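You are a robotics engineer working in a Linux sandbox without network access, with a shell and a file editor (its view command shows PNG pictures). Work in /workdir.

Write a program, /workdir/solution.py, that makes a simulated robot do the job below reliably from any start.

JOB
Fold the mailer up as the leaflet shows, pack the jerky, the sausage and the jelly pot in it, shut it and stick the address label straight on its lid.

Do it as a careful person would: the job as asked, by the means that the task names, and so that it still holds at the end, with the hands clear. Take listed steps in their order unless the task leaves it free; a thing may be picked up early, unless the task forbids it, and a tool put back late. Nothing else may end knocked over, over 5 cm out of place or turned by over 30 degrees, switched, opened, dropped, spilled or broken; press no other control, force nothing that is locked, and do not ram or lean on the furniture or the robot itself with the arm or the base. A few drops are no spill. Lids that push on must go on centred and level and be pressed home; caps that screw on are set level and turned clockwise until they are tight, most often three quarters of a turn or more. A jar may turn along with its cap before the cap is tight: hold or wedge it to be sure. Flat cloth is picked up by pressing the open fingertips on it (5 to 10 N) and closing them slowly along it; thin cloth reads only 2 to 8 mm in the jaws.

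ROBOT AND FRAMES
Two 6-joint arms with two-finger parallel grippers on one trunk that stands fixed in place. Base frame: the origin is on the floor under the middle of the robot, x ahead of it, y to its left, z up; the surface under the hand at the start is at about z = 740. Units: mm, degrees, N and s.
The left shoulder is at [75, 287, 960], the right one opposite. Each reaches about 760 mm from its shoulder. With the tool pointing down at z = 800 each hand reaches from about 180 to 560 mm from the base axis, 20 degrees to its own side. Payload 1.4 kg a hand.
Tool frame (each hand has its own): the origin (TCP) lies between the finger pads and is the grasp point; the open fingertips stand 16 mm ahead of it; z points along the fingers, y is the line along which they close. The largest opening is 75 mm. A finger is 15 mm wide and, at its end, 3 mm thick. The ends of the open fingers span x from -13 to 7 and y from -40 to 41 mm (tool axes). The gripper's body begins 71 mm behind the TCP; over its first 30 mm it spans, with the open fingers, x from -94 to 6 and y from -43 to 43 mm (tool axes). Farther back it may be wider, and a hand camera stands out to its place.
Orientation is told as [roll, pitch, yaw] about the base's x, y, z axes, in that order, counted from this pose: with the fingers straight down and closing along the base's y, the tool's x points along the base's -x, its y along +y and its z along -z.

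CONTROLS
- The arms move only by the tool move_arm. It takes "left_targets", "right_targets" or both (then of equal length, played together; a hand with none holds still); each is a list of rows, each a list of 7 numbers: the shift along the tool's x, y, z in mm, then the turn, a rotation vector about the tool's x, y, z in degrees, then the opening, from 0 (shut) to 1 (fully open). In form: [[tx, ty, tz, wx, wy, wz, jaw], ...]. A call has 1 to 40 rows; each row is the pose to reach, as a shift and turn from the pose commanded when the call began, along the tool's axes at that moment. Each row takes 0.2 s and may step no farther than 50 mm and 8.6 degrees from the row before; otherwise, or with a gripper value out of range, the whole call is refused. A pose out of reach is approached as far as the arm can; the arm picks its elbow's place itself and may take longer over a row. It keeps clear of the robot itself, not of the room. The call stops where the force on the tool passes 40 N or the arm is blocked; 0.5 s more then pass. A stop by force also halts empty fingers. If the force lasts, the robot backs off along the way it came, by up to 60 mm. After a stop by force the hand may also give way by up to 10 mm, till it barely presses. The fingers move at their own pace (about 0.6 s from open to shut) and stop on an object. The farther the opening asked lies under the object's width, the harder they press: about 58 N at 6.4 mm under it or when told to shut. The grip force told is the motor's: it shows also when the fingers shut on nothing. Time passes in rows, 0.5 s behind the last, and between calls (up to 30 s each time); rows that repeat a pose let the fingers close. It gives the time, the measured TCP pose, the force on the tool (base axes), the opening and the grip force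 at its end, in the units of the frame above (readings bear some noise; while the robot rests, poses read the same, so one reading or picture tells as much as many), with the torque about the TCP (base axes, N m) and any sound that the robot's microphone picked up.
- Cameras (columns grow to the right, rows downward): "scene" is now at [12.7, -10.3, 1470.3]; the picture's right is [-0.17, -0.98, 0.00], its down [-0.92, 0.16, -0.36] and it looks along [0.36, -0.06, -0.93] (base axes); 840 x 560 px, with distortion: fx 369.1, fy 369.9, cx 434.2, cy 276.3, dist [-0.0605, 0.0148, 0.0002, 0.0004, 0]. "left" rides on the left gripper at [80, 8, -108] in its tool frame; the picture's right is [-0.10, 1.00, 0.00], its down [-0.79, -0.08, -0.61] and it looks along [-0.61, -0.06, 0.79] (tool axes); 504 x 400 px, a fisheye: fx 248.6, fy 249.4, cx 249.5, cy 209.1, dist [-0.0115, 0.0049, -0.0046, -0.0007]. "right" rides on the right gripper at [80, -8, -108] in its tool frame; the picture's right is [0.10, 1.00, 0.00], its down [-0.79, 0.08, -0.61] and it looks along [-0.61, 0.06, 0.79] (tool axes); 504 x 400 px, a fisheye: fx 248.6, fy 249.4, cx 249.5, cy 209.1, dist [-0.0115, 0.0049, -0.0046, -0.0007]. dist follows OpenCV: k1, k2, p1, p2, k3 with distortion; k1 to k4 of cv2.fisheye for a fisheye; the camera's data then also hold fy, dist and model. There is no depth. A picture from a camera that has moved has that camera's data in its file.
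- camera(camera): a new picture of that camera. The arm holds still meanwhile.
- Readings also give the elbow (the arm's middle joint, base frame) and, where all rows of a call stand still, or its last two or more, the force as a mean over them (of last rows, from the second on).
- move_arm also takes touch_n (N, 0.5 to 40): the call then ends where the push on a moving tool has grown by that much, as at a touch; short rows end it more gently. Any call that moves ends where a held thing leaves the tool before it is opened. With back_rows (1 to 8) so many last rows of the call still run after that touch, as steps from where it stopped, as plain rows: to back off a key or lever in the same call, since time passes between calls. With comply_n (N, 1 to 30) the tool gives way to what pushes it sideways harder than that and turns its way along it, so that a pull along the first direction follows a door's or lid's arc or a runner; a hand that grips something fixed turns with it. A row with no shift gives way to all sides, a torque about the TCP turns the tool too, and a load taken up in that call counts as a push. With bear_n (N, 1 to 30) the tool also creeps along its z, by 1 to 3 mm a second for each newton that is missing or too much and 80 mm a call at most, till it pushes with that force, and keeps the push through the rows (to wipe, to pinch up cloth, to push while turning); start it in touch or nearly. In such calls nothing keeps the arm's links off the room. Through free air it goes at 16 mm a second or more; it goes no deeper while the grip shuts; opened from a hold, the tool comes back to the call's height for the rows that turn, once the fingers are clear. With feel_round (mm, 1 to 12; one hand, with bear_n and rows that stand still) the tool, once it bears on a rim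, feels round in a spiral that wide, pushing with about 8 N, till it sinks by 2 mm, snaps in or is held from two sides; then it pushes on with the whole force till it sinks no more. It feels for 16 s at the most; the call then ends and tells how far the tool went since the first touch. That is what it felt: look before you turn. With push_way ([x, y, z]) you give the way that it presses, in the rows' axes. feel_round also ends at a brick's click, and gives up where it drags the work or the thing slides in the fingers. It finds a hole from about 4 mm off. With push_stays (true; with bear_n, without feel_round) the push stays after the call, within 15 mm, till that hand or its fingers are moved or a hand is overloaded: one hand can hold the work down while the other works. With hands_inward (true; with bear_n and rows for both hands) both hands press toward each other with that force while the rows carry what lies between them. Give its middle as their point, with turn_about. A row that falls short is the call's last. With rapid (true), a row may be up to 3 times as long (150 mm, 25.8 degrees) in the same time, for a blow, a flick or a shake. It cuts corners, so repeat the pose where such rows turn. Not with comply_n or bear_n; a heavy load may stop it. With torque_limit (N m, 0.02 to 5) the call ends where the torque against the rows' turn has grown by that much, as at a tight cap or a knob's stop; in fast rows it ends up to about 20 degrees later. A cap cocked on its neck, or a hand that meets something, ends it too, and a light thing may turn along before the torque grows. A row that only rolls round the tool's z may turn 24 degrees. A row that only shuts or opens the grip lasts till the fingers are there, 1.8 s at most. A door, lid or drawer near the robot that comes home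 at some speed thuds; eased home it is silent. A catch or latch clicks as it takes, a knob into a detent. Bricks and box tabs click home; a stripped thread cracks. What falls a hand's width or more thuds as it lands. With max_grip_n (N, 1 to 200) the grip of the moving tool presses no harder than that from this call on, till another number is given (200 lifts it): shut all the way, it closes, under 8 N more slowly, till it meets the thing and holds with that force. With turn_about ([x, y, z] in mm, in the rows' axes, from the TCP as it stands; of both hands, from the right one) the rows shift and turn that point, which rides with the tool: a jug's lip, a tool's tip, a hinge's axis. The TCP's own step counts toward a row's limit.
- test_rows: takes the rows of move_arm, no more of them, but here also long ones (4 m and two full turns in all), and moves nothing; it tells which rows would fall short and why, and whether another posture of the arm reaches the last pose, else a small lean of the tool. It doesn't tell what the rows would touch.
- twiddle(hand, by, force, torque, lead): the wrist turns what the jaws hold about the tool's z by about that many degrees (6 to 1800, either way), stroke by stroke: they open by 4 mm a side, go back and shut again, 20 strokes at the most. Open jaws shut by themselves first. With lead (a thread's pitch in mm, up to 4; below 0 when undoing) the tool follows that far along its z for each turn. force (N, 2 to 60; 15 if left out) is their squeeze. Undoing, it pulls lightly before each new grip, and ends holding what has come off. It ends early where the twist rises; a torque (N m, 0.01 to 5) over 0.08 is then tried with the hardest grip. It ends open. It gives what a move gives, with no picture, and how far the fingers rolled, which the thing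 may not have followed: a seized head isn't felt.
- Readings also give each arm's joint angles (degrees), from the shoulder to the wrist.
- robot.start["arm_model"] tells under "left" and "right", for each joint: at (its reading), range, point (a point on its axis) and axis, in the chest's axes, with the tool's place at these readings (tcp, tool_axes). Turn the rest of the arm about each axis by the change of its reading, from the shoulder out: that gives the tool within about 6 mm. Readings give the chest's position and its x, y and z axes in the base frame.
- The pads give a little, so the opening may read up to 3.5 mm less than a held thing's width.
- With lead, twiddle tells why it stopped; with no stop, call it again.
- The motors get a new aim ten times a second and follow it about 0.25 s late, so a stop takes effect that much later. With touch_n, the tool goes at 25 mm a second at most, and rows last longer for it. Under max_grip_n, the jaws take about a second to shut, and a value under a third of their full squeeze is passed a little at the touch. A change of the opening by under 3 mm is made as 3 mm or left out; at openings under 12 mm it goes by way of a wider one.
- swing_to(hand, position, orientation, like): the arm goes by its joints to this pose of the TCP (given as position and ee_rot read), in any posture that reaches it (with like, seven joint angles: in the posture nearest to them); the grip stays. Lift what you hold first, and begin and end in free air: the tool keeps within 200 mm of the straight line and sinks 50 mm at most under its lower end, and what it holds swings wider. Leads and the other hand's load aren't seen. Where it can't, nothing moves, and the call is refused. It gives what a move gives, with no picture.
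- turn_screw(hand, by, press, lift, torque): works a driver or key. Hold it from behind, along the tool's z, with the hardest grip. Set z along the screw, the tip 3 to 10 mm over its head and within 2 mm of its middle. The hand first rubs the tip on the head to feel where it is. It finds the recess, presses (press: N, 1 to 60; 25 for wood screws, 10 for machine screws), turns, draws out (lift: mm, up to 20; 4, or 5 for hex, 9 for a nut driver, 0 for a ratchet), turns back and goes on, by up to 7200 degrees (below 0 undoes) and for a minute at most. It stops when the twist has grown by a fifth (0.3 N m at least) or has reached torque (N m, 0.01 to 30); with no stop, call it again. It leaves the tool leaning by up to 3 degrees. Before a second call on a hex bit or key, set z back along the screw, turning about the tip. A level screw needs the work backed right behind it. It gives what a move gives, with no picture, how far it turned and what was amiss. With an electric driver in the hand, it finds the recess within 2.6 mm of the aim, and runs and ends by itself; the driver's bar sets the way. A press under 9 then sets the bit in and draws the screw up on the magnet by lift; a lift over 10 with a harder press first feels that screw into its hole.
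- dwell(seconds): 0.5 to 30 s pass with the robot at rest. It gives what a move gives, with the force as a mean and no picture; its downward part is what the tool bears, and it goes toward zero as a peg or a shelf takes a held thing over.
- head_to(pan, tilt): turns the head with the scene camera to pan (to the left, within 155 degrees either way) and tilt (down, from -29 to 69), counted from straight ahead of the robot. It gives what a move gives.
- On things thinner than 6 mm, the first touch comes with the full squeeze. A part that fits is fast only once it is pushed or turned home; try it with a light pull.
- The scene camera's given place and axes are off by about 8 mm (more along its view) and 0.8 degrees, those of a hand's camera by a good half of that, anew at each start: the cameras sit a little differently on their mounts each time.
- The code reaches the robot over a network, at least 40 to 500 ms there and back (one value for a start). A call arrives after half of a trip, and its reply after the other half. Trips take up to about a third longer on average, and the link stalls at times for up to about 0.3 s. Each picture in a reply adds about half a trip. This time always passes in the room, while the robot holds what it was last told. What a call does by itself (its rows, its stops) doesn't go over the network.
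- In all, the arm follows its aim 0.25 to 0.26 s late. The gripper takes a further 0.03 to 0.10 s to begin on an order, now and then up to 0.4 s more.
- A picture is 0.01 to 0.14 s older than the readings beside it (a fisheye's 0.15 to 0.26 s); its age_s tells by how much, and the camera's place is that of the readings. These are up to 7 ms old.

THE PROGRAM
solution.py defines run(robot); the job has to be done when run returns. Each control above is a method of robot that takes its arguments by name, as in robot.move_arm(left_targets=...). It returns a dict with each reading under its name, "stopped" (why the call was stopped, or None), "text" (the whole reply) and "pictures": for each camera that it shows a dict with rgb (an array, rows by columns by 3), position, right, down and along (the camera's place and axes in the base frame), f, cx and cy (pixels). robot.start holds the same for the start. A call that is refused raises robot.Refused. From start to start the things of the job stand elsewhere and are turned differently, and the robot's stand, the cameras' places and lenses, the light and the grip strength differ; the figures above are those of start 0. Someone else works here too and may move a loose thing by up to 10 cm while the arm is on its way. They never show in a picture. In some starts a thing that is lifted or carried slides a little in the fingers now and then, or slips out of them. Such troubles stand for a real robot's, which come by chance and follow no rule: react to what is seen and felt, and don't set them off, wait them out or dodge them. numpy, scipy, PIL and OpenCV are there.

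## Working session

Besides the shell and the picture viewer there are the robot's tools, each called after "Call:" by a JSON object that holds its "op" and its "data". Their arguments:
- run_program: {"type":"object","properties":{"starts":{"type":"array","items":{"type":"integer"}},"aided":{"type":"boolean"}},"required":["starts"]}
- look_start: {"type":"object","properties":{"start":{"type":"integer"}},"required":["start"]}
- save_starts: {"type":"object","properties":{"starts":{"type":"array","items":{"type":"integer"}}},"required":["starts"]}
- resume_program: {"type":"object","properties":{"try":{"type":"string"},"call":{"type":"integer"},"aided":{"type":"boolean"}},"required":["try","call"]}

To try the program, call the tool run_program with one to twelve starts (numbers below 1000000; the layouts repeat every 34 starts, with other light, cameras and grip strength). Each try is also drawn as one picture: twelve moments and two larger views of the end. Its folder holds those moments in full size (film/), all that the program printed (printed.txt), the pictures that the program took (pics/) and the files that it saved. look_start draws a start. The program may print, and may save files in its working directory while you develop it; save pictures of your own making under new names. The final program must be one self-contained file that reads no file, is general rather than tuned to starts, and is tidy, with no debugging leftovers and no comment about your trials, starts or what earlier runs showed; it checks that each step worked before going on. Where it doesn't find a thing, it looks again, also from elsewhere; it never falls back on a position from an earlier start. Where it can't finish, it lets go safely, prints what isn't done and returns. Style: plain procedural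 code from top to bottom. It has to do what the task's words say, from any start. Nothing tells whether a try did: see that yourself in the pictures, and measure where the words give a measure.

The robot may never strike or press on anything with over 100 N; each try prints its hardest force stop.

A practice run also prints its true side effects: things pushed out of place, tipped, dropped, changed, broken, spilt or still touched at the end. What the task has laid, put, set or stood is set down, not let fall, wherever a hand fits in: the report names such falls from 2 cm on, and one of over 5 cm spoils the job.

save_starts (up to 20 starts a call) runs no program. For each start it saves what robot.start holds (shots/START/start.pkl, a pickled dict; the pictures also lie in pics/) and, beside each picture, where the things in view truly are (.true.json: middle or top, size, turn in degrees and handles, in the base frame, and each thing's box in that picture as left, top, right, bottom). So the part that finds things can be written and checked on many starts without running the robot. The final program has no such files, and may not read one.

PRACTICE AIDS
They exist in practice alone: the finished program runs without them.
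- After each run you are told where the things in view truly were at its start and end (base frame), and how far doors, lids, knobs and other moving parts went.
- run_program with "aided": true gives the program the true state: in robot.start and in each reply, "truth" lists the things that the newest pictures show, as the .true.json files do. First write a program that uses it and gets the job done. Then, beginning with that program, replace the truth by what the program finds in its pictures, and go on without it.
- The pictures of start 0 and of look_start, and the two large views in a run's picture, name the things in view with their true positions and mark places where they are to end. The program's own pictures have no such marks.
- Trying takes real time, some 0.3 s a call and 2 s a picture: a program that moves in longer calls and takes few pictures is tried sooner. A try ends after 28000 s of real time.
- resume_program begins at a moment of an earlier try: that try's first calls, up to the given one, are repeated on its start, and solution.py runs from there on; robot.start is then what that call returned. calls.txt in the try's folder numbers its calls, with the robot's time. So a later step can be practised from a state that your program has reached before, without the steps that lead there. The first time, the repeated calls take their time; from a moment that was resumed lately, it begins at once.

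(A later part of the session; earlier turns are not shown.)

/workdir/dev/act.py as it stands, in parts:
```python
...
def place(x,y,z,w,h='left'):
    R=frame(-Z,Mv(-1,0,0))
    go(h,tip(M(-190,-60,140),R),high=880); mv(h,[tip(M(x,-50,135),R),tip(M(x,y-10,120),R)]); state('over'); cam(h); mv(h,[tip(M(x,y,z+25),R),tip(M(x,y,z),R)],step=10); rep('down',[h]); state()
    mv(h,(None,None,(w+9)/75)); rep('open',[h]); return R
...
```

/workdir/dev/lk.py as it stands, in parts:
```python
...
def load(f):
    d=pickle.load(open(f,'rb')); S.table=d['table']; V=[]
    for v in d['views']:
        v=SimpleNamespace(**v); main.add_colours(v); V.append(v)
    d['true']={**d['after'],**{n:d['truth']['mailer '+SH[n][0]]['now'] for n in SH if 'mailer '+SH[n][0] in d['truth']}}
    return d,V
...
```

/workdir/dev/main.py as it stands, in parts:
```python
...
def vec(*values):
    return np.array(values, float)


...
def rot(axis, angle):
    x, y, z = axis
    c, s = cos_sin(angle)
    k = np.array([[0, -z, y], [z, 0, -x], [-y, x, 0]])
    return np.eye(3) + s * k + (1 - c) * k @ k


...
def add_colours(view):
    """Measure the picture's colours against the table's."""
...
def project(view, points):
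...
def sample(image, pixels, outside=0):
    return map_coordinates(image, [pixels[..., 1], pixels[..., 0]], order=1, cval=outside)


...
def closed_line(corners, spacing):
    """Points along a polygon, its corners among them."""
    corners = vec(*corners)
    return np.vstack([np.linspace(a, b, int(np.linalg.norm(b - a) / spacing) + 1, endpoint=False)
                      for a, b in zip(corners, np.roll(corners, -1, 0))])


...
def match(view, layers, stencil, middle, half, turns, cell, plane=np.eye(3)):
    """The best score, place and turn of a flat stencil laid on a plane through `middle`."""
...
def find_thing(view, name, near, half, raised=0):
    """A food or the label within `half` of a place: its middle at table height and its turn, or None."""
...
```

```bash
cd /workdir; cat > dev/t71.py <<'E'
import pickle,glob,re,sys; sys.path.insert(0,'/workdir/dev')
for d in sorted(glob.glob('/workdir/runs/11[169]_*')):
    try: L=open(d+'/log.txt').read().split('\n')
    except: continue
    st={}
    for l in L:
        if 'LOOK' in l or 'find' in l: continue
        for k,v in re.findall(r' (\w+)=(-?\d+)\b(?!/)',l): st[k]=int(v)
        if 'roll_over' in l and re.search(r'g7[0-2]',l) or ('roll_over' in l and re.search(r'[rl]t=(\d\d)',l)):
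            s='r' if re.search(r' rt=| r\[',l) else 'l'
            print(d[-12:],s,{k:st.get(k) for k in ('F','B',s+'fe',s+'be',s+'o',s+'t',s+'i')},'BLOCK' if st[s+'t']+st[s+'i']<100 else '',l[-22:])
E
python dev/t71.py
```

```text
s/111_start1 r {'F': 87, 'B': 82, 'rfe': 90, 'rbe': 89, 'ro': 90, 'rt': 60, 'ri': 54}  ri=54 r[ 91 -12 62]g72
s/111_start1 l {'F': 89, 'B': 87, 'lfe': 91, 'lbe': 90, 'lo': 88, 'lt': 98, 'li': 12}   li=12 l[-90 -9 61]g72
/111_start12 r {'F': 87, 'B': 84, 'rfe': 90, 'rbe': 89, 'ro': 90, 'rt': 82, 'ri': 29}  2 ri=29 r[89 -9 63]g72
/111_start12 l {'F': 89, 'B': 87, 'lfe': 89, 'lbe': 90, 'lo': 90, 'lt': 99, 'li': 12}  li=12 l[-89 -11 60]g72
/111_start16 r {'F': 87, 'B': 85, 'rfe': 90, 'rbe': 89, 'ro': 90, 'rt': 90, 'ri': 18}  ri=18 r[ 87 -10 62]g72
/111_start16 l {'F': 89, 'B': 88, 'lfe': 89, 'lbe': 90, 'lo': 90, 'lt': 98, 'li': 13}   li=13 l[-89 -9 60]g72
/111_start19 r {'F': 88, 'B': 85, 'rfe': 91, 'rbe': 89, 'ro': 90, 'rt': 94, 'ri': 16}  ri=16 r[ 87 -10 61]g72
/111_start19 l {'F': 90, 'B': 88, 'lfe': 92, 'lbe': 89, 'lo': 90, 'lt': 99, 'li': 12}  li=12 l[-87 -10 59]g72
/111_start25 r {'F': 87, 'B': 85, 'rfe': 92, 'rbe': 90, 'ro': 90, 'rt': 94, 'ri': 14}  ri=14 r[ 90 -10 62]g72
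/111_start25 l {'F': 89, 'B': 88, 'lfe': 92, 'lbe': 90, 'lo': 90, 'lt': 98, 'li': 12}   li=12 l[-89 -8 60]g72
/111_start29 r {'F': 86, 'B': 84, 'rfe': 90, 'rbe': 91, 'ro': 90, 'rt': 85, 'ri': 23}  5 ri=23 r[87 -7 63]g72
s/111_start3 r {'F': 88, 'B': 84, 'rfe': 90, 'rbe': 89, 'ro': 90, 'rt': 83, 'ri': 26}  ri=26 r[ 89 -11 62]g72
s/111_start3 l {'F': 89, 'B': 87, 'lfe': 90, 'lbe': 90, 'lo': 89, 'lt': 98, 'li': 12}   li=12 l[-88 -9 61]g72
/111_start30 r {'F': 86, 'B': 82, 'rfe': 89, 'rbe': 89, 'ro': 90, 'rt': 64, 'ri': 48}  4 ri=48 r[90 -8 63]g72
/111_start30 l {'F': 90, 'B': 87, 'lfe': 91, 'lbe': 90, 'lo': 90, 'lt': 99, 'li': 12}   li=12 l[-90 -8 60]g72
/111_start33 r {'F': 86, 'B': 82, 'rfe': 90, 'rbe': 89, 'ro': 90, 'rt': 60, 'ri': 51}  0 ri=51 r[88 -9 63]g72
/111_start33 l {'F': 89, 'B': 87, 'lfe': 91, 'lbe': 89, 'lo': 90, 'lt': 98, 'li': 12}   li=12 l[-90 -9 60]g72
s/111_start5 r {'F': 87, 'B': 84, 'rfe': 90, 'rbe': 89, 'ro': 90, 'rt': 83, 'ri': 27}  3 ri=27 r[89 -8 62]g72
s/111_start5 l {'F': 89, 'B': 88, 'lfe': 90, 'lbe': 92, 'lo': 88, 'lt': 98, 'li': 11}  li=11 l[-89 -10 62]g72
s/111_start7 r {'F': 87, 'B': 84, 'rfe': 91, 'rbe': 89, 'ro': 90, 'rt': 86, 'ri': 23}  ri=23 r[ 89 -10 62]g72
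s/111_start7 l {'F': 89, 'B': 87, 'lfe': 93, 'lbe': 90, 'lo': 90, 'lt': 98, 'li': 12}   li=12 l[-90 -9 61]g72
s/111_start9 r {'F': 87, 'B': 86, 'rfe': 90, 'rbe': 92, 'ro': 90, 'rt': 95, 'ri': 18}  5 ri=18 r[90 -5 62]g72
s/111_start9 l {'F': 89, 'B': 87, 'lfe': 90, 'lbe': 89, 'lo': 87, 'lt': 94, 'li': 13}  li=13 l[-85 -11 61]g72
/116_start38 r {'F': 87, 'B': 84, 'rfe': 90, 'rbe': 90, 'ro': 90, 'rt': 89, 'ri': 19}  9 ri=19 r[88 -7 63]g72
/116_start38 l {'F': 90, 'B': 88, 'lfe': 93, 'lbe': 90, 'lo': 90, 'lt': 98, 'li': 11}  li=11 l[-88 -11 61]g72
/116_start40 r {'F': 87, 'B': 82, 'rfe': 89, 'rbe': 89, 'ro': 90, 'rt': 64, 'ri': 49}  4 ri=49 r[88 -9 61]g72
/116_start42 r {'F': 87, 'B': 84, 'rfe': 90, 'rbe': 90, 'ro': 90, 'rt': 85, 'ri': 27}  5 ri=27 r[93 -9 62]g72
/116_start42 l {'F': 89, 'B': 88, 'lfe': 91, 'lbe': 90, 'lo': 90, 'lt': 98, 'li': 11}  li=11 l[-89 -10 62]g72
/116_start45 r {'F': 87, 'B': 83, 'rfe': 90, 'rbe': 89, 'ro': 90, 'rt': 77, 'ri': 33}  7 ri=33 r[87 -7 62]g72
/116_start45 l {'F': 90, 'B': 87, 'lfe': 93, 'lbe': 90, 'lo': 90, 'lt': 98, 'li': 12}   li=12 l[-88 -9 61]g72
/116_start47 r {'F': 88, 'B': 82, 'rfe': 90, 'rbe': 89, 'ro': 90, 'rt': 64, 'ri': 51}  4 ri=51 r[92 -7 62]g74
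/116_start48 r {'F': 87, 'B': 83, 'rfe': 89, 'rbe': 89, 'ro': 90, 'rt': 68, 'ri': 47}  8 ri=47 r[89 -7 62]g72
/116_start49 r {'F': 88, 'B': 83, 'rfe': 91, 'rbe': 90, 'ro': 90, 'rt': 57, 'ri': 56}  7 ri=56 r[87 -8 62]g72
/116_start51 r {'F': 88, 'B': 85, 'rfe': 90, 'rbe': 94, 'ro': 90, 'rt': 87, 'ri': 20}  7 ri=20 r[89 -6 65]g72
/116_start51 l {'F': 90, 'B': 88, 'lfe': 90, 'lbe': 90, 'lo': 90, 'lt': 98, 'li': 12}   li=12 l[-90 -9 62]g72
/116_start54 r {'F': 87, 'B': 92, 'rfe': 89, 'rbe': 90, 'ro': 90, 'rt': 72, 'ri': 41}  ri=41 r[ 88 -10 62]g72
/116_start54 l {'F': 89, 'B': 90, 'lfe': 90, 'lbe': 90, 'lo': 90, 'lt': 98, 'li': 15}  li=15 l[-89 -10 60]g72
/116_start55 r {'F': 88, 'B': 81, 'rfe': 92, 'rbe': 94, 'ro': 90, 'rt': 73, 'ri': 43}  ri=43 r[ 91 -11 61]g72
/116_start55 l {'F': 89, 'B': 87, 'lfe': 92, 'lbe': 90, 'lo': 90, 'lt': 98, 'li': 13}   li=13 l[-90 -8 61]g72
/116_start56 r {'F': 87, 'B': 82, 'rfe': 90, 'rbe': 92, 'ro': 90, 'rt': 72, 'ri': 40}  ri=40 r[ 89 -11 62]g72
/116_start56 l {'F': 89, 'B': 88, 'lfe': 90, 'lbe': 90, 'lo': 88, 'lt': 98, 'li': 12}  li=12 l[-89 -10 60]g72
/116_start57 r {'F': 87, 'B': 85, 'rfe': 90, 'rbe': 90, 'ro': 90, 'rt': 93, 'ri': 19}  3 ri=19 r[89 -8 62]g72
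/116_start57 l {'F': 89, 'B': 88, 'lfe': 90, 'lbe': 90, 'lo': 90, 'lt': 98, 'li': 13}  li=13 l[-88 -10 61]g72
119_start100 r {'F': 92, 'B': 90, 'rfe': 90, 'rbe': 90, 'ro': 90, 'rt': 70, 'ri': 22} BLOCK ri=22 r[ 88 -10 77]g71
119_start108 r {'F': 92, 'B': 89, 'rfe': 90, 'rbe': 89, 'ro': 90, 'rt': 70, 'ri': 23} BLOCK 0 ri=23 r[86 -9 77]g72
/119_start65 r {'F': 92, 'B': 88, 'rfe': 89, 'rbe': 91, 'ro': 90, 'rt': 75, 'ri': 37}  5 ri=37 r[87 -8 62]g72
/119_start73 r {'F': 92, 'B': 90, 'rfe': 90, 'rbe': 90, 'ro': 90, 'rt': 68, 'ri': 25} BLOCK 8 ri=25 r[88 -8 77]g71
/119_start77 r {'F': 92, 'B': 91, 'rfe': 91, 'rbe': 89, 'ro': 90, 'rt': 98, 'ri': 17}  8 ri=17 r[88 -6 61]g72
/119_start99 r {'F': 90, 'B': 91, 'rfe': 90, 'rbe': 91, 'ro': 89, 'rt': 98, 'ri': 16}  8 ri=16 r[90 -7 60]g72
```

```bash
cd /workdir; cat > dev/t72.py <<'E'
import pickle,glob,re,sys; sys.path.insert(0,'/workdir/dev')
for d in sorted(glob.glob('/workdir/runs/11[69]_*')):
    for f in sorted(glob.glob(d+'/look*.pkl')):
        D=pickle.load(open(f,'rb'))
        if 'right_top' in D['k'] and 'right_outer' in D['k']:
            T=D['truth']; print(d[-12:],f[-8:-4],{n:(T['mailer '+m]['now'],round(D['after'][n])) for n,m in (('front','front wall'),('back','back wall'),('lid','lid'),('right front ear','right front ear'),('right back ear','right back ear'),('left front ear','left front ear'))})
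E
python dev/t72.py; for s in 119_start108 119_start73 116_start57; do grep -B32 "== 6" runs/$s/log.txt | cut -c1-140 | grep -v "fold_ear.*  r\[\|^ *[0-9]* fold_ear:[0-9]*  r"; done
```

```text
/116_start38 0403 {'front': (87.3, 86), 'back': (84.0, 81), 'lid': (-6.9, -2), 'right front ear': (89.8, 91), 'right back ear': (89.1, 90), 'left front ear': (-12.2, -12)}
/116_start40 0392 {'front': (86.8, 86), 'back': (82.1, 82), 'lid': (-7.2, -8), 'right front ear': (89.1, 88), 'right back ear': (88.7, 88), 'left front ear': (-10.7, -10)}
/116_start42 0412 {'front': (86.9, 86), 'back': (83.5, 85), 'lid': (-5.6, -8), 'right front ear': (90.3, 89), 'right back ear': (88.9, 88), 'left front ear': (-11.0, -11)}
/116_start45 0374 {'front': (87.4, 86), 'back': (83.0, 82), 'lid': (-6.8, -5), 'right front ear': (89.1, 88), 'right back ear': (88.8, 89), 'left front ear': (-12.4, -12)}
/116_start47 0393 {'front': (87.5, 86), 'back': (82.1, 80), 'lid': (-7.1, -6), 'right front ear': (89.1, 86), 'right back ear': (89.3, 91), 'left front ear': (-12.8, -12)}
/116_start48 0359 {'front': (87.1, 86), 'back': (82.4, 82), 'lid': (-6.8, -7), 'right front ear': (89.1, 89), 'right back ear': (88.8, 87), 'left front ear': (-11.4, -12)}
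/116_start49 0499 {'front': (88.2, 86), 'back': (81.2, 82), 'lid': (-7.2, -9), 'right front ear': (90.5, 90), 'right back ear': (88.6, 85), 'left front ear': (-13.8, -13)}
/116_start51 0390 {'front': (87.6, 85), 'back': (84.7, 83), 'lid': (-9.8, -9), 'right front ear': (89.2, 91), 'right back ear': (94.4, 93), 'left front ear': (-13.0, -13)}
/116_start54 0418 {'front': (86.8, 85), 'back': (91.5, 90), 'lid': (-8.3, -7), 'right front ear': (89.0, 88), 'right back ear': (89.6, 91), 'left front ear': (-10.5, -9)}
/116_start55 0418 {'front': (88.4, 86), 'back': (80.5, 82), 'lid': (-3.4, -6), 'right front ear': (91.5, 90), 'right back ear': (88.7, 89), 'left front ear': (-14.5, -14)}
/116_start56 0429 {'front': (87.2, 85), 'back': (80.5, 82), 'lid': (-5.3, -8), 'right front ear': (89.4, 88), 'right back ear': (88.6, 87), 'left front ear': (-11.9, -12)}
/116_start57 0371 {'front': (86.8, 85), 'back': (84.6, 83), 'lid': (-8.3, -7), 'right front ear': (89.2, 87), 'right back ear': (90.4, 91), 'left front ear': (-10.7, -11)}
119_start100 0434 {'front': (92.2, 90), 'back': (90.0, 90), 'lid': (-7.6, -8), 'right front ear': (89.5, 88), 'right back ear': (90.3, 91), 'left front ear': (-34.3, -33)}
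119_start108 0420 {'front': (92.2, 91), 'back': (89.0, 88), 'lid': (-7.8, -8), 'right front ear': (90.5, 93), 'right back ear': (89.2, 90), 'left front ear': (-29.9, -29)}
/119_start65 0508 {'front': (91.4, 91), 'back': (87.8, 87), 'lid': (-9.5, -10), 'right front ear': (89.4, 92), 'right back ear': (90.6, 91), 'left front ear': (-26.8, -21)}
/119_start73 0415 {'front': (92.2, 91), 'back': (90.1, 90), 'lid': (-8.0, -8), 'right front ear': (89.5, 87), 'right back ear': (89.8, 91), 'left front ear': (-33.6, -33)}
/119_start77 0402 {'front': (91.1, 93), 'back': (90.5, 90), 'lid': (-11.3, -11), 'right front ear': (91.0, 93), 'right back ear': (89.4, 83), 'left front ear': (-25.4, -26)}
/119_start99 0485 {'front': (89.8, 88), 'back': (90.6, 90), 'lid': (-9.2, -9), 'right front ear': (89.9, 92), 'right back ear': (91.1, 91), 'left front ear': (-20.4, -21)}
  348 fold_ear:1464 rbe=-7 r[133 82  9]g0
  349 fold_ear:1464 rbe=3 r[136 72 10]g0
  350 fold_ear:1464 rbe=15 r[138 64 13]g0
  351 fold_ear:1464 rbe=28 r[138 55 17]g0
  352 fold_ear:1464 rbe=40 r[134 44 19]g0
  353 fold_ear:1464 rbe=62 r[123 30 23]g0
  354 fold_ear:1464 rbe=74 r[113 27 23]g0
  355 fold_ear:1464 rbe=88 r[103 24 23]g0
  356 fold_ear:1464 rbe=103 r[91 30 31]g0
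  357 fold_ear:1464 rbe=117 r[80 29 27]g0
  358 fold_ear:1464 rbe=129 r[75 38 29]g0
  359 fold_ear:1464 rbe=147 r[66 45 31]g0
  362 fold_ear:1466 rbe=88 r[126 37 21]g0
  366 LOOK fold_ears:1608 d0.000 1.1s err -4.2,6.3,1.0 lid=-32/-35 rfe=93/90 rbe=86/88
  367 right_back_w:1482  r[180 163 138]g0
  368 right_back_w:1483  r[105 162 97]g0
  369 right_back_w:1484 B=84 r[106 142 116]g0
  370 right_back_w:1484 B=89 lid=-32 r[105 129 128]g0
  371 right_back_w:1484 B=92 lid=-29 r[105 116 137]g0
  372 right_back_w:1484 lid=-20 rw=4 r[106 101 145]g0
  373 right_back_w:1484 lid=-12 rw=6 r[106 84 149]g0
  374 right_back_w:1484 lid=-1 r[105 66 150]g0
  375 right_back_w:1484 lid=3 r[106 56 150]g0
  376 right_back_w:1484 M388,60,1 y-92 t0 rw=9 r[107 53 150]g0
  378 right_back_w:1486 B=89 lid=-8 rw=2 r[184 116 141]g0
  379 right_back_w:1487  r[195 20 164]g0
  380 right_front_:1498  r[ 79 -105 110]g0
  381 right_front_:1499 F=92 r[ 82 -75 46]g0
  382 right_front_:1500  r[ 81 -96 107]g0
  385 LOOK right_walls:1595 d0.003 0.6s err -4.4,7.3,0.6 F=95/92 B=89/89
== 6 locking the right side call 385 t638 real 916
  340 fold_ear:1464 rbe=-8 r[133 80  6]g0
  341 fold_ear:1464 rbe=-1 r[136 73 11]g0
  342 fold_ear:1464 rbe=12 r[138 64 15]g0
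  343 fold_ear:1464 rbe=26 r[137 54 17]g0
  344 fold_ear:1464 rbe=37 r[134 44 19]g0
  345 fold_ear:1464 rbe=59 r[122 30 21]g0
  346 fold_ear:1464 rbe=72 r[114 25 22]g0
  347 fold_ear:1464 rbe=85 r[104 25 21]g0
  348 fold_ear:1464 rbe=103 r[90 27 28]g0
  349 fold_ear:1464 rbe=118 r[81 32 29]g0
  350 fold_ear:1464 rbe=130 r[74 35 27]g0
  351 fold_ear:1464 rbe=151 r[66 44 31]g0
  354 fold_ear:1466 rbe=90 r[126 35 22]g0
  358 LOOK fold_ears:1608 d0.012 1.1s err 3.6,-0.4,0.1 rfe=85/88 rbe=86/90
  359 right_back_w:1482  r[178 159 139]g0
  360 right_back_w:1483  r[105 160 94]g0
  361 right_back_w:1484 B=86 r[107 140 120]g0
  362 right_back_w:1484 B=90 lid=-34 r[105 126 130]g0
  363 right_back_w:1484 B=92 lid=-28 rw=2 r[105 112 138]g0
  364 right_back_w:1484 lid=-21 rw=4 r[106 100 145]g0
  365 right_back_w:1484 lid=-12 rw=6 r[106 83 149]g0
  366 right_back_w:1484 lid=-2 r[106 65 151]g0
  367 right_back_w:1484 lid=3 rw=8 r[106 56 150]g0
  368 right_back_w:1484 rw=10 r[106 54 152]g0
  370 right_back_w:1486 B=90 lid=-8 rw=2 r[185 115 142]g0
  371 right_back_w:1487  r[195 20 165]g0
  372 right_front_:1498  r[ 79 -104 111]g0
  373 right_front_:1499 F=92 r[ 81 -74 47]g0
  374 right_front_:1500  r[ 81 -95 109]g0
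  377 LOOK right_walls:1595 d0.011 0.7s err 3.9,-1.2,-0.1 F=97/92 B=90/90
== 6 locking the right side call 377 t649 real 898
  291 fold_ear:1473 F=85 rfe=126 r[ 75 -24 18]g0
  292 fold_ear:1473 F=82 rfe=146 r[ 63 -33 18]g0
  293 fold_ear:1473 rfe=148 r[ 62 -34 17]g0
  295 fold_ear:1475 rfe=88 r[127 -29 15]g0
  299 fold_ear:1473 rbe=-10 r[130 87  4]g0
  300 fold_ear:1473 rbe=-0 r[136 76  8]g0
  301 fold_ear:1473 rbe=9 r[137 68 13]g0
  302 fold_ear:1473 rbe=19 r[138 61 17]g0
  303 fold_ear:1473 rbe=31 r[137 50 20]g0
  304 fold_ear:1473 rbe=54 r[126 35 22]g0
  305 fold_ear:1473 rbe=66 r[118 29 23]g0
  306 fold_ear:1473 rbe=84 r[106 28 26]g0
  307 fold_ear:1473 rbe=98 r[95 27 27]g0
  308 fold_ear:1473 rbe=115 r[84 35 36]g0
  309 fold_ear:1473 B=71 rbe=126 r[76 36 29]g0
  310 fold_ear:1473 rbe=141 r[70 44 31]g0
  311 fold_ear:1473 rbe=150 r[68 49 32]g0
  312 fold_ear:1473 rbe=152 r[66 49 32]g0
  314 fold_ear:1475 rbe=90 r[125 38 24]g0
  318 LOOK fold_ears:1616 d0.000 1.1s err 0.6,6.7,0.3 F=81/82 lid=-29/-32 rfe=87/88 rbe=87/90
  321 right_back_w:1493 B=78 r[106 154 106]g0
  322 right_back_w:1493 B=83 r[104 141 124]g0
  323 right_back_w:1493 B=89 lid=-29 r[105 123 133]g0
  324 right_back_w:1493 B=92 lid=-24 rw=2 r[106 106 144]g0
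  325 right_back_w:1493 lid=-16 rw=5 r[107 90 150]g0
  326 right_back_w:1493 lid=-5 rw=7 r[105 69 152]g0
  327 right_back_w:1493 lid=2 r[105 55 151]g0
  328 right_back_w:1493 rw=9 r[106 54 151]g0
  330 right_back_w:1495 B=85 lid=-8 rw=2 r[184 114 135]g0
  333 right_front_:1508 F=92 r[ 80 -74 46]g0
  334 right_front_:1509 F=87 r[ 82 -96 108]g0
  337 LOOK right_walls:1603 d0.001 0.7s err -0.4,6.5,1.1 F=84/87 rw=-2/2
== 6 locking the right side call 337 t614 real 879
```

```bash
cd /workdir; ls runs/116_start57 | grep -v look; ls dev/*.py | tr '\n' ' '; ls -d src* dev/old* 2>/dev/null; for s in 116_start57 116_start49 119_start108 119_start99; do echo "--- $s"; sed -n '/== 3/,/== 4/p' runs/$s/log.txt | grep "overbend\|LOOK\|fold_front" | cut -c1-150; done
```

```text
calls.txt
film
film.png
log.txt
pics
printed.txt
solution.py
dev/act.py dev/build.py dev/clr.py dev/e1.py dev/e10.py dev/e11.py dev/e12.py dev/e2.py dev/e3.py dev/e4.py dev/e5.py dev/e6.py dev/e7.py dev/e8.py dev/e9.py dev/ed.py dev/final_v1.py dev/final_v2.py dev/flat.py dev/geo.py dev/harness.py dev/kin.py dev/lay.py dev/lib.py dev/lk.py dev/main.py dev/mont.py dev/peel.py dev/rect.py dev/stub.py dev/t1.py dev/t10.py dev/t11.py dev/t12.py dev/t13.py dev/t14.py dev/t15.py dev/t16.py dev/t17.py dev/t18.py dev/t19.py dev/t2.py dev/t20.py dev/t21.py dev/t22.py dev/t23.py dev/t24.py dev/t25.py dev/t3.py dev/t30.py dev/t31.py dev/t32.py dev/t33.py dev/t34.py dev/t35.py dev/t36.py dev/t37.py dev/t38.py dev/t39.py dev/t39b.py dev/t4.py dev/t40.py dev/t41.py dev/t42.py dev/t43.py dev/t44.py dev/t45.py dev/t46.py dev/t47.py dev/t48.py dev/t49.py dev/t5.py dev/t50.py dev/t51.py dev/t52.py dev/t53.py dev/t6.py dev/t60.py dev/t61.py dev/t62.py dev/t7.py dev/t70.py dev/t71.py dev/t72.py dev/t8.py dev/t9.py dev/v.py src
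--- 116_start57
  156 fold_front_w:1354 M387,-16,0 y-5 t0 F=79 r[ 27 -69 55]g0
  159 LOOK fold_front_w:1356 d0.000 0.3s err -0.7,9.5,0.9 F=75/79
  160 overbend:1327 F=81 r[ 25 -74 56]g0
  161 overbend:1327 F=90 r[ 24 -66 58]g0
  162 overbend:1327 F=97 r[ 23 -59 59]g0
  163 overbend:1327 F=106 r[ 22 -50 57]g0
  164 overbend:1327 F=113 r[ 25 -44 55]g0
  165 overbend:1327 F=122 r[ 25 -35 51]g0
  166 overbend:1327 F=130 r[ 25 -28 46]g0
  167 overbend:1327 F=136 lfe=-2 rfe=-2 r[ 25 -25 43]g0
  168 overbend:1329 F=139 lfe=-7 rfe=-7 r[ 25 -22 40]g0
  169 overbend:1329 F=142 lfe=-14 rfe=-14 r[ 25 -21 38]g0
  170 overbend:1329 lfe=-18 rfe=-18 r[ 25 -20 36]g0
  171 overbend:1333 F=145 lfe=-25 rfe=-25 
  172 overbend:1334 F=86 lfe=-11 rfe=-11 r[ 22 -120  22]g0
  181 LOOK look_at_wall:1343 d0.000 1.3s err 1.2,6.0,0.9 lfe=-11/-11 rfe=-16/-11
--- 116_start49
  222 LOOK fold_front_w:1356 d0.000 0.4s err 3.0,5.1,0.6 F=4/1
  231 LOOK look_at_wall:1343 d0.000 0.7s err 3.7,5.2,0.6 F=0/1
  272 fold_front_w:1354 M380,-30,0 y0 t0 F=80 r[ 27 -69 52]g0
  275 LOOK fold_front_w:1356 d0.001 0.4s err 4.0,6.8,0.4 F=77/80
  276 overbend:1327 F=86 r[ 22 -68 56]g0
  277 overbend:1327 F=96 r[ 20 -58 58]g0
  278 overbend:1327 F=100 r[ 20 -54 58]g0
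  279 overbend:1327 F=107 r[ 26 -47 56]g0
  280 overbend:1327 F=116 r[ 25 -39 53]g0
  281 overbend:1327 F=125 r[ 25 -31 49]g0
  282 overbend:1327 F=132 r[ 25 -25 45]g0
  283 overbend:1327 F=136 lfe=-3 rfe=-3 r[ 25 -22 42]g0
  284 overbend:1329 F=140 lfe=-10 rfe=-10 r[ 25 -19 39]g0
  285 overbend:1329 F=143 lfe=-16 rfe=-16 r[ 25 -18 37]g0
  286 overbend:1329 F=145 lfe=-22 rfe=-22 r[ 25 -17 35]g0
  287 overbend:1333 F=148 lfe=-30 rfe=-30 
  288 overbend:1334 F=88 lfe=-14 rfe=-14 r[ 22 -115  23]g0
  297 LOOK look_at_wall:1343 d0.000 1.4s err 4.1,5.1,0.2 lfe=-15/-14 rfe=-17/-14
--- 119_start108
  178 fold_front_w:1342 F=83 r[ 28 -68 54]g0
  181 LOOK fold_front_w:1344 d0.001 0.4s err -4.5,9.7,0.9 F=80/83
  182 overbend:1318 F=88 r[ 26 -68 56]g0
  183 overbend:1318 F=96 r[ 23 -60 57]g0
  184 overbend:1318 F=104 r[ 24 -52 57]g0
  185 overbend:1318 F=112 r[ 23 -44 55]g0
  186 overbend:1318 F=122 r[ 24 -36 51]g0
  187 overbend:1318 F=129 r[ 24 -30 46]g0
  188 overbend:1318 F=135 r[ 24 -25 42]g0
  189 overbend:1318 F=137 lfe=-4 rfe=-4 r[ 24 -23 40]g0
  190 overbend:1318 F=140 lfe=-10 rfe=-10 r[ 24 -21 38]g0
  191 overbend:1318 F=144 lfe=-18 rfe=-18 r[ 24 -19 35]g0
  192 overbend:1318 F=145 lfe=-23 rfe=-23 r[ 24 -19 33]g0
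  193 overbend:1320 F=148 lfe=-28 rfe=-28 r[ 24 -17 31]g0
  194 overbend:1321 lfe=-31 rfe=-31 
  195 overbend:1320 F=149 lfe=-35 rfe=-35 r[ 24 -17 30]g0
  196 overbend:1321 lfe=-39 rfe=-39 
  197 overbend:1320 F=151 lfe=-44 rfe=-44 r[ 24 -16 29]g0
  198 overbend:1321 lfe=-47 rfe=-47 
  199 overbend:1320 F=153 lfe=-51 rfe=-51 r[ 25 -15 27]g0
  200 overbend:1321 lfe=-52 rfe=-52 
  201 overbend:1320 lfe=-54 rfe=-54 r[ 25 -15 27]g0
  203 overbend:1320  r[ 25 -16 27]g0
  205 overbend:1322 F=92 lfe=-30 rfe=-30 r[ 25 -117  22]g0
  206 fold_front_w:1351  r[ 23 -178 110]g0
  207 fold_front_w:1352  l[22 27 97]g0
  214 LOOK look_at_wall:1331 d0.000 1.4s err -3.8,5.7,0.9 F=92/92 lfe=-31/-30 rfe=-30/-30
--- 119_start99
  246 fold_front_w:1342 M407,54,0 y-2 t0 F=75 r[ 27 -73 54]g0
  249 LOOK fold_front_w:1344 d0.000 0.4s err -2.6,5.4,0.5 F=72/76
  250 overbend:1318 F=80 r[ 26 -75 56]g0
  251 overbend:1318 F=84 r[ 24 -72 56]g0
  252 overbend:1318 F=95 r[ 22 -61 60]g0
  253 overbend:1318 F=102 r[ 22 -54 58]g0
  254 overbend:1318 F=111 r[ 23 -46 55]g0
  255 overbend:1318 F=119 r[ 25 -39 52]g0
  256 overbend:1318 F=127 r[ 25 -32 49]g0
  257 overbend:1318 F=135 r[ 25 -26 43]g0
  258 overbend:1318 F=136 lfe=-3 rfe=-3 r[ 25 -25 41]g0
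  259 overbend:1318 F=139 lfe=-7 rfe=-7 r[ 25 -24 40]g0
  260 overbend:1318 F=142 lfe=-13 rfe=-13 r[ 25 -22 37]g0
  261 overbend:1318 F=143 lfe=-18 rfe=-18 r[ 25 -21 35]g0
  262 overbend:1320 F=145 lfe=-22 rfe=-22 r[ 25 -20 34]g0
  263 overbend:1321 lfe=-24 rfe=-24 
  264 overbend:1320 F=147 lfe=-28 rfe=-28 r[ 25 -19 33]g0
  266 overbend:1320 lfe=-31 rfe=-31 r[ 25 -19 31]g0
  267 overbend:1321 lfe=-32 rfe=-32 
  268 overbend:1320 F=148 r[ 25 -19 31]g0
  269 overbend:1321 lfe=-35 rfe=-35 
  270 overbend:1320  r[ 25 -19 30]g0
  271 overbend:1321 lfe=-38 rfe=-38 
  272 overbend:1320 F=150 lfe=-39 rfe=-39 r[ 25 -19 30]g0
  274 overbend:1322 F=89 lfe=-20 rfe=-20 r[ 25 -120  24]g0
  275 fold_front_w:1351  r[ 21 -184 108]g0
  276 fold_front_w:1352  l[ 25 24 100]g0
  283 LOOK look_at_wall:1331 d0.002 1.3s err -1.0,-0.0,0.9 F=100/89 lfe=-38/-20 rfe=-23/-20
```

```bash
cd /workdir; cat > dev/t73.py <<'E'
import pickle,glob,re,sys
for d in sorted(glob.glob('/workdir/runs/11[1-69]_*')+glob.glob('/workdir/runs/12*')):
    try: L=open(d+'/log.txt').read().split('\n')
    except: continue
    st={}; pk={'F':0,'B':0}; o=[]
    for l in L:
        if l.startswith('== ') and st.get('F') and int(l.split()[1])<9: o.append(f"{l.split()[1]}:F{st.get('F')}B{st.get('B')}")
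        if 'LOOK' in l or 'find' in l: continue
        if 'right_back_w' in l and not any('pre' in x for x in o): o.append(f"pre:F{st.get('F')}B{st.get('B')}")
        for k,v in re.findall(r' (\w+)=(-?\d+)\b(?!/)',l):
            st[k]=int(v)
            if k in pk: pk[k]=max(pk[k],int(v))
    if pk['F']>100: print(d[-12:],pk,*o)
E
python dev/t73.py
```

```text
s/111_start1 {'F': 145, 'B': 141} 4:F87BNone 5:F87B77 6:F87B67 pre:F83B58 7:F87B82 8:F88B87
/111_start12 {'F': 146, 'B': 145} 4:F87BNone 5:F87B79 6:F87B71 pre:F83B65 7:F87B84 8:F87B87
/111_start16 {'F': 145, 'B': 146} 4:F86BNone 5:F86B80 6:F86B72 pre:F81B66 7:F87B85 8:F87B86
/111_start19 {'F': 148, 'B': 146} 4:F88BNone 5:F88B80 6:F88B70 pre:F83B67 7:F88B85 8:F86B87
/111_start25 {'F': 146, 'B': 146} 4:F87BNone 5:F87B79 6:F87B69 pre:F82B67 7:F87B85 8:F87B87
/111_start29 {'F': 143, 'B': 145} 4:F86BNone 5:F86B79 6:F86B72 pre:F83B65 7:F86B84
s/111_start3 {'F': 148, 'B': 143} 4:F88BNone 5:F88B79 6:F88B70 pre:F84B64 7:F88B84 8:F88B87
/111_start30 {'F': 145, 'B': 142} 4:F86BNone 5:F86B78 6:F86B72 pre:F83B62 7:F86B82 8:F87B87
/111_start33 {'F': 144, 'B': 143} 4:F86BNone 5:F86B78 6:F86B72 pre:F81B63 7:F86B82 8:F87B87
s/111_start5 {'F': 145, 'B': 146} 4:F86BNone 5:F86B79 6:F87B75 pre:F83B66 7:F87B84 8:F87B88
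s/111_start7 {'F': 146, 'B': 145} 4:F87BNone 5:F87B79 6:F87B69 pre:F81B63 7:F87B84 8:F87B87
s/111_start9 {'F': 145, 'B': 148} 4:F86BNone 5:F86B81 6:F87B72 pre:F84B72 7:F87B86 8:F87B87
/116_start38 {'F': 146, 'B': 146} 4:F87BNone 5:F87B79 pre:F82B66 6:F87B84 7:F88B88 8:F90B88
/116_start40 {'F': 145, 'B': 142} 4:F86BNone 5:F86B78 pre:F82B61 6:F87B82
/116_start42 {'F': 145, 'B': 145} 4:F87BNone 5:F87B79 pre:F83B64 6:F87B84 7:F88B88 8:F89B88
/116_start45 {'F': 146, 'B': 143} 4:F87BNone 5:F87B79 pre:F82B63 6:F87B83 7:F88B87 8:F90B87
/116_start47 {'F': 146, 'B': 142} 4:F87BNone 5:F87B78 pre:F84B61 6:F88B82
/116_start48 {'F': 146, 'B': 144} 4:F87BNone 5:F87B79 pre:F82B64 6:F87B83
/116_start49 {'F': 148, 'B': 142} 4:F88BNone 5:F88B78 pre:F83B62 6:F88B83
/116_start51 {'F': 146, 'B': 147} 4:F87BNone 5:F87B80 pre:F82B69 6:F88B85 7:F88B88 8:F90B88
/116_start54 {'F': 145, 'B': 156} 4:F86BNone 5:F86B86 pre:F81B80 6:F87B92 7:F87B90 8:F89B90
/116_start55 {'F': 148, 'B': 140} 4:F88BNone 5:F88B77 pre:F83B60 6:F88B81 7:F88B87 8:F89B87
/116_start56 {'F': 146, 'B': 142} 4:F87BNone 5:F87B77 pre:F81B61 6:F87B82 7:F88B88 8:F89B88
/116_start57 {'F': 145, 'B': 147} 4:F86BNone 5:F86B80 pre:F82B71 6:F87B85 7:F87B88 8:F89B88
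119_start100 {'F': 155, 'B': 152} 4:F93BNone 5:F87B84 pre:F87B78 6:F92B90
119_start108 {'F': 153, 'B': 151} 4:F92BNone 5:F88B83 pre:F86B78 6:F92B89
/119_start65 {'F': 152, 'B': 150} 4:F91BNone 5:F88B82 pre:F86B78 6:F92B88
/119_start73 {'F': 154, 'B': 152} 4:F93BNone 5:F88B84 pre:F88B79 6:F92B90
/119_start77 {'F': 151, 'B': 154} 4:F91BNone 5:F91B84 pre:F86B80 6:F92B91
/119_start99 {'F': 150, 'B': 153} 4:F89BNone 5:F88B84 pre:F84B80 6:F90B91
```

```bash
cd /workdir
cat > dev/t74.py <<'E'
import sys,glob,os,json,re; sys.path.insert(0,'/workdir/dev')
import main
from main import *
np.set_printoptions(precision=2,suppress=True,linewidth=200)
def load(f):
    j=json.load(open(f[:-4]+'.json')); v=SimpleNamespace(**j,rgb=cv2.imread(f)[...,::-1].copy(),camera=f.split('_')[-1][:-4])
    v.eye=vec(*v.position); v.axes=np.column_stack([v.right,v.down,v.along]); add_colours(v); return v
old=main.colour
def mk(t):
    def c(view,name):
        return old(view,name)|((np.abs(view.warmth-.45)<.22)&(view.light>t))
    return c
for d in sorted(glob.glob('/workdir/runs/11[78]_*')):
    fs=sorted(glob.glob(d+'/pics/*.png'),key=lambda f:int(os.path.basename(f).split('_')[0])); fs=[f for f in fs if 'true' not in f]
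    N=[os.path.basename(f)[:-4].split('_') for f in fs]
    # a right picture that does not follow a scene or left picture closely, late in the run
    c=[i for i in range(len(fs)-12,len(fs)) if N[i][1]=='right' and N[i-1][1]=='scene' and int(N[i][0])-int(N[i-1][0])>2 and int(N[i][0])>600]
    if not c: continue
    i=c[0]; vs,vr=load(fs[i-1]),load(fs[i]); o=[]
    for t in (9,1,.8,.6):
        main.colour=mk(t)
        s=find_thing(vs,'label',(450,-270),380); 
        r=s and find_thing(vr,'label',s.place,110)
        o.append(f"{t}: {s and round(float(s.score),2)} {r and round(float(r.score),2)} {r and r.place[:2].round()} {r and r.turn}")
    print(d[-12:],N[i][0],*o,sep=' | ',flush=True)
E
python dev/t74.py
```

```text
/117_start60 | 753 | 9: 0.79 0.63 [ 520. -352.] 1.5 | 1: 0.68 0.66 [ 523. -351.] 2.0 | 0.8: None None None None | 0.6: None None None None
/117_start61 | 784 | 9: 0.74 0.71 [ 505. -354.] -11.0 | 1: 0.68 0.8 [ 505. -354.] -11.5 | 0.8: 0.63 None None None | 0.6: 0.61 None None None
/117_start63 | 747 | 9: 0.85 0.6 [ 612. -244.] -73.0 | 1: 0.79 0.59 [ 612. -245.] -72.5 | 0.8: 0.69 0.59 [ 615. -251.] -71.0 | 0.6: None None None None
/117_start64 | 773 | 9: 0.76 None None None | 1: 0.65 None None None | 0.8: 0.56 None None None | 0.6: 0.56 None None None
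/117_start81 | 760 | 9: 0.82 0.73 [ 298. -366.] -15.5 | 1: None None None None | 0.8: 0.55 None None None | 0.6: 0.56 None None None
/117_start82 | 767 | 9: 0.77 0.75 [ 343. -360.] 3.5 | 1: 0.68 0.81 [ 343. -360.] 3.5 | 0.8: 0.59 None None None | 0.6: 0.57 None None None
/117_start83 | 791 | 9: 0.88 None None None | 1: 0.82 0.56 [ 405. -379.] -20.0 | 0.8: 0.74 0.58 [ 415. -382.] -22.5 | 0.6: None None None None
118_start100 | 821 | 9: 0.74 0.8 [ 533. -410.] 11.0 | 1: 0.59 0.82 [ 534. -410.] 11.0 | 0.8: None None None None | 0.6: None None None None
118_start123 | 753 | 9: 0.86 0.66 [ 438. -420.] 0.0 | 1: 0.79 0.75 [ 439. -420.] 0.0 | 0.8: 0.64 0.81 [ 439. -420.] 0.0 | 0.6: 0.55 None None None
/118_start68 | 840 | 9: 0.79 None None None | 1: 0.67 None None None | 0.8: 0.56 None None None | 0.6: None None None None
/118_start69 | 766 | 9: 0.71 None None None | 1: 0.63 None None None | 0.8: None None None None | 0.6: None None None None
/118_start71 | 776 | 9: 0.75 0.65 [ 351. -463.] -34.5 | 1: 0.68 0.74 [ 353. -464.] -34.0 | 0.8: None None None None | 0.6: None None None None
/118_start73 | 730 | 9: 0.86 0.82 [ 379. -387.] -29.5 | 1: 0.74 0.84 [ 379. -387.] -29.5 | 0.8: None None None None | 0.6: None None None None
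/118_start75 | 789 | 9: 0.72 0.71 [ 331. -473.] 12.0 | 1: 0.59 0.74 [ 331. -473.] 11.5 | 0.8: None None None None | 0.6: None None None None
/118_start92 | 753 | 9: 0.75 None None None | 1: 0.68 None None None | 0.8: 0.56 None None None | 0.6: None None None None
/118_start96 | 758 | 9: 0.69 0.67 [ 487. -460.] 13.5 | 1: 0.66 0.7 [ 488. -459.] 13.5 | 0.8: None None None None | 0.6: None None None None
```

```bash
cd /workdir; cat > dev/t74.py <<'E'
import sys,glob,os,json,re; sys.path.insert(0,'/workdir/dev')
import main
from main import *
np.set_printoptions(precision=2,suppress=True,linewidth=200)
def load(f):
    j=json.load(open(f[:-4]+'.json')); v=SimpleNamespace(**j,rgb=cv2.imread(f)[...,::-1].copy(),camera=f.split('_')[-1][:-4])
    v.eye=vec(*v.position); v.axes=np.column_stack([v.right,v.down,v.along]); add_colours(v); return v
def fit(view,t,near,half,dz):
    L=[(np.abs(view.warmth-.35)<.3)&(view.light>1.25)|(np.abs(view.warmth-.45)<.22)&(view.light>t)]
    _,m,turn=match(view,L,label_stencil,vec(near[0],near[1],815+dz),half,np.arange(-90,90,5),3)
    s,m,turn=match(view,L,label_stencil,m,6,turn+np.arange(-5,5.1,.5),1); return s,m,turn
ims=[]
for d in sorted(glob.glob('/workdir/runs/11[78]_*')):
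    fs=sorted(glob.glob(d+'/pics/*.png'),key=lambda f:int(os.path.basename(f).split('_')[0])); fs=[f for f in fs if 'true' not in f]
    N=[os.path.basename(f)[:-4].split('_') for f in fs]
    c=[i for i in range(len(fs)-12,len(fs)) if N[i][1]=='right' and N[i-1][1]=='scene' and int(N[i][0])-int(N[i-1][0])>2 and int(N[i][0])>600]
    if not c: continue
    i=c[0]; vs,vr=load(fs[i-1]),load(fs[i]); o=[]
    s=find_thing(vs,'label',(450,-270),380)
    B={}
    for t in (9,.95,.7,.5):
        B[t]=max((fit(vr,t,s.place,90,dz) for dz in (-15,0,15)),key=lambda r:r[0]); o.append(f"{t}: {B[t][0]:.2f} {B[t][1][:2].round()} {B[t][2]}")
    sc,m,turn=max(B.values(),key=lambda r:r[0]); R=rot(Z,turn)
    rim=sample(vr.light,project(vr,m+closed_line([(38,26,0),(-38,26,0),(-38,-26,0),(38,-26,0)],4)@R.T)); out=sample(vr.light,project(vr,m+closed_line([(47,35,0),(-47,35,0),(-47,-35,0),(47,-35,0)],4)@R.T))
    print(d[-12:],*o,np.percentile(rim,[15,50]),np.percentile(out,[50,80]),sep=' | ',flush=True)
E
python dev/t74.py
```

```text
/117_start60 | 9: 0.78 [ 507. -359.] 2.0 | 0.95: 0.88 [ 507. -359.] 2.0 | 0.7: 0.88 [ 507. -359.] 1.5 | 0.5: 0.49 [ 605. -382.] 1.5 | [1.77 1.93] | [0.54 0.62]
/117_start61 | 9: 0.71 [ 517. -348.] -10.5 | 0.95: 0.81 [ 504. -354.] -11.0 | 0.7: 0.86 [ 505. -354.] -11.0 | 0.5: 0.55 [ 534. -378.] 77.5 | [1.27 1.77] | [0.52 0.6 ]
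/117_start63 | 9: 0.66 [ 627. -236.] -72.5 | 0.95: 0.68 [ 630. -235.] -71.5 | 0.7: 0.70 [ 631. -235.] -71.5 | 0.5: 0.49 [ 565. -256.] -73.0 | [1.09 1.67] | [0.53 1.4 ]
/117_start64 | 9: 0.14 [ 262. -429.] -12.0 | 0.95: 0.14 [ 262. -429.] -12.0 | 0.7: 0.07 [ 273. -453.] -90.0 | 0.5: 0.36 [ 163. -370.] -90.0 | [0.   0.45] | [0.31 0.93]
/117_start81 | 9: 0.88 [ 289. -369.] -14.5 | 0.95: 0.92 [ 289. -369.] -14.5 | 0.7: 0.52 [ 288. -367.] -11.5 | 0.5: 0.32 [ 288. -364.] -5.0 | [2.12 2.2 ] | [0.69 0.79]
/117_start82 | 9: 0.75 [ 343. -360.] 3.5 | 0.95: 0.82 [ 343. -360.] 3.5 | 0.7: 0.81 [ 344. -360.] 3.5 | 0.5: 0.48 [ 363. -335.] 4.0 | [1.52 1.74] | [0.6  0.64]
/117_start83 | 9: 0.77 [ 421. -380.] -25.5 | 0.95: 0.82 [ 421. -380.] -24.5 | 0.7: 0.85 [ 421. -380.] -24.5 | 0.5: 0.61 [ 432. -405.] 71.0 | [1.33 2.11] | [0.61 0.65]
118_start100 | 9: 0.80 [ 533. -410.] 11.0 | 0.95: 0.81 [ 534. -410.] 10.5 | 0.7: 0.82 [ 522. -421.] 11.0 | 0.5: 0.56 [ 579. -423.] -79.0 | [1.51 1.67] | [0.53 0.6 ]
118_start123 | 9: 0.67 [ 451. -411.] 0.0 | 0.95: 0.77 [ 439. -420.] 0.0 | 0.7: 0.83 [ 439. -420.] 0.0 | 0.5: 0.63 [ 441. -420.] 2.0 | [0.9  1.66] | [0.52 0.6 ]
/118_start68 | 9: 0.59 [ 234. -430.] 16.5 | 0.95: 0.65 [ 233. -431.] 15.5 | 0.7: 0.65 [ 232. -431.] 14.0 | 0.5: 0.57 [ 231. -432.] 11.0 | [1.23 1.57] | [0.5 0.6]
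/118_start69 | 9: 0.67 [ 477. -481.] 5.0 | 0.95: 0.73 [ 478. -481.] 5.0 | 0.7: 0.69 [ 481. -481.] 5.0 | 0.5: 0.49 [ 531. -473.] -85.0 | [1.34 1.68] | [0.48 0.66]
/118_start71 | 9: 0.81 [ 368. -464.] -33.0 | 0.95: 0.78 [ 368. -465.] -33.0 | 0.7: 0.52 [ 377. -490.] 56.5 | 0.5: 0.52 [ 355. -500.] -33.5 | [1.77 1.91] | [0.79 0.86]
/118_start73 | 9: 0.82 [ 379. -387.] -29.5 | 0.95: 0.84 [ 379. -387.] -29.0 | 0.7: 0.77 [ 379. -387.] -28.0 | 0.5: 0.51 [ 462. -388.] -30.0 | [1.73 1.85] | [0.59 0.61]
/118_start75 | 9: 0.71 [ 331. -473.] 12.0 | 0.95: 0.73 [ 331. -473.] 11.5 | 0.7: 0.73 [ 316. -477.] 13.0 | 0.5: 0.49 [ 372. -476.] -75.5 | [0.87 1.44] | [0.55 0.63]
/118_start92 | 9: 0.50 [ 371. -470.] -90.0 | 0.95: 0.75 [ 333. -473.] 1.5 | 0.7: 0.80 [ 333. -473.] 2.0 | 0.5: 0.78 [ 333. -473.] 2.0 | [1.08 1.28] | [0.29 0.36]
/118_start96 | 9: 0.67 [ 487. -460.] 13.5 | 0.95: 0.73 [ 471. -461.] 14.5 | 0.7: 0.80 [ 472. -460.] 14.0 | 0.5: 0.38 [ 526. -458.] -85.0 | [1.43 1.66] | [0.53 0.58]
```

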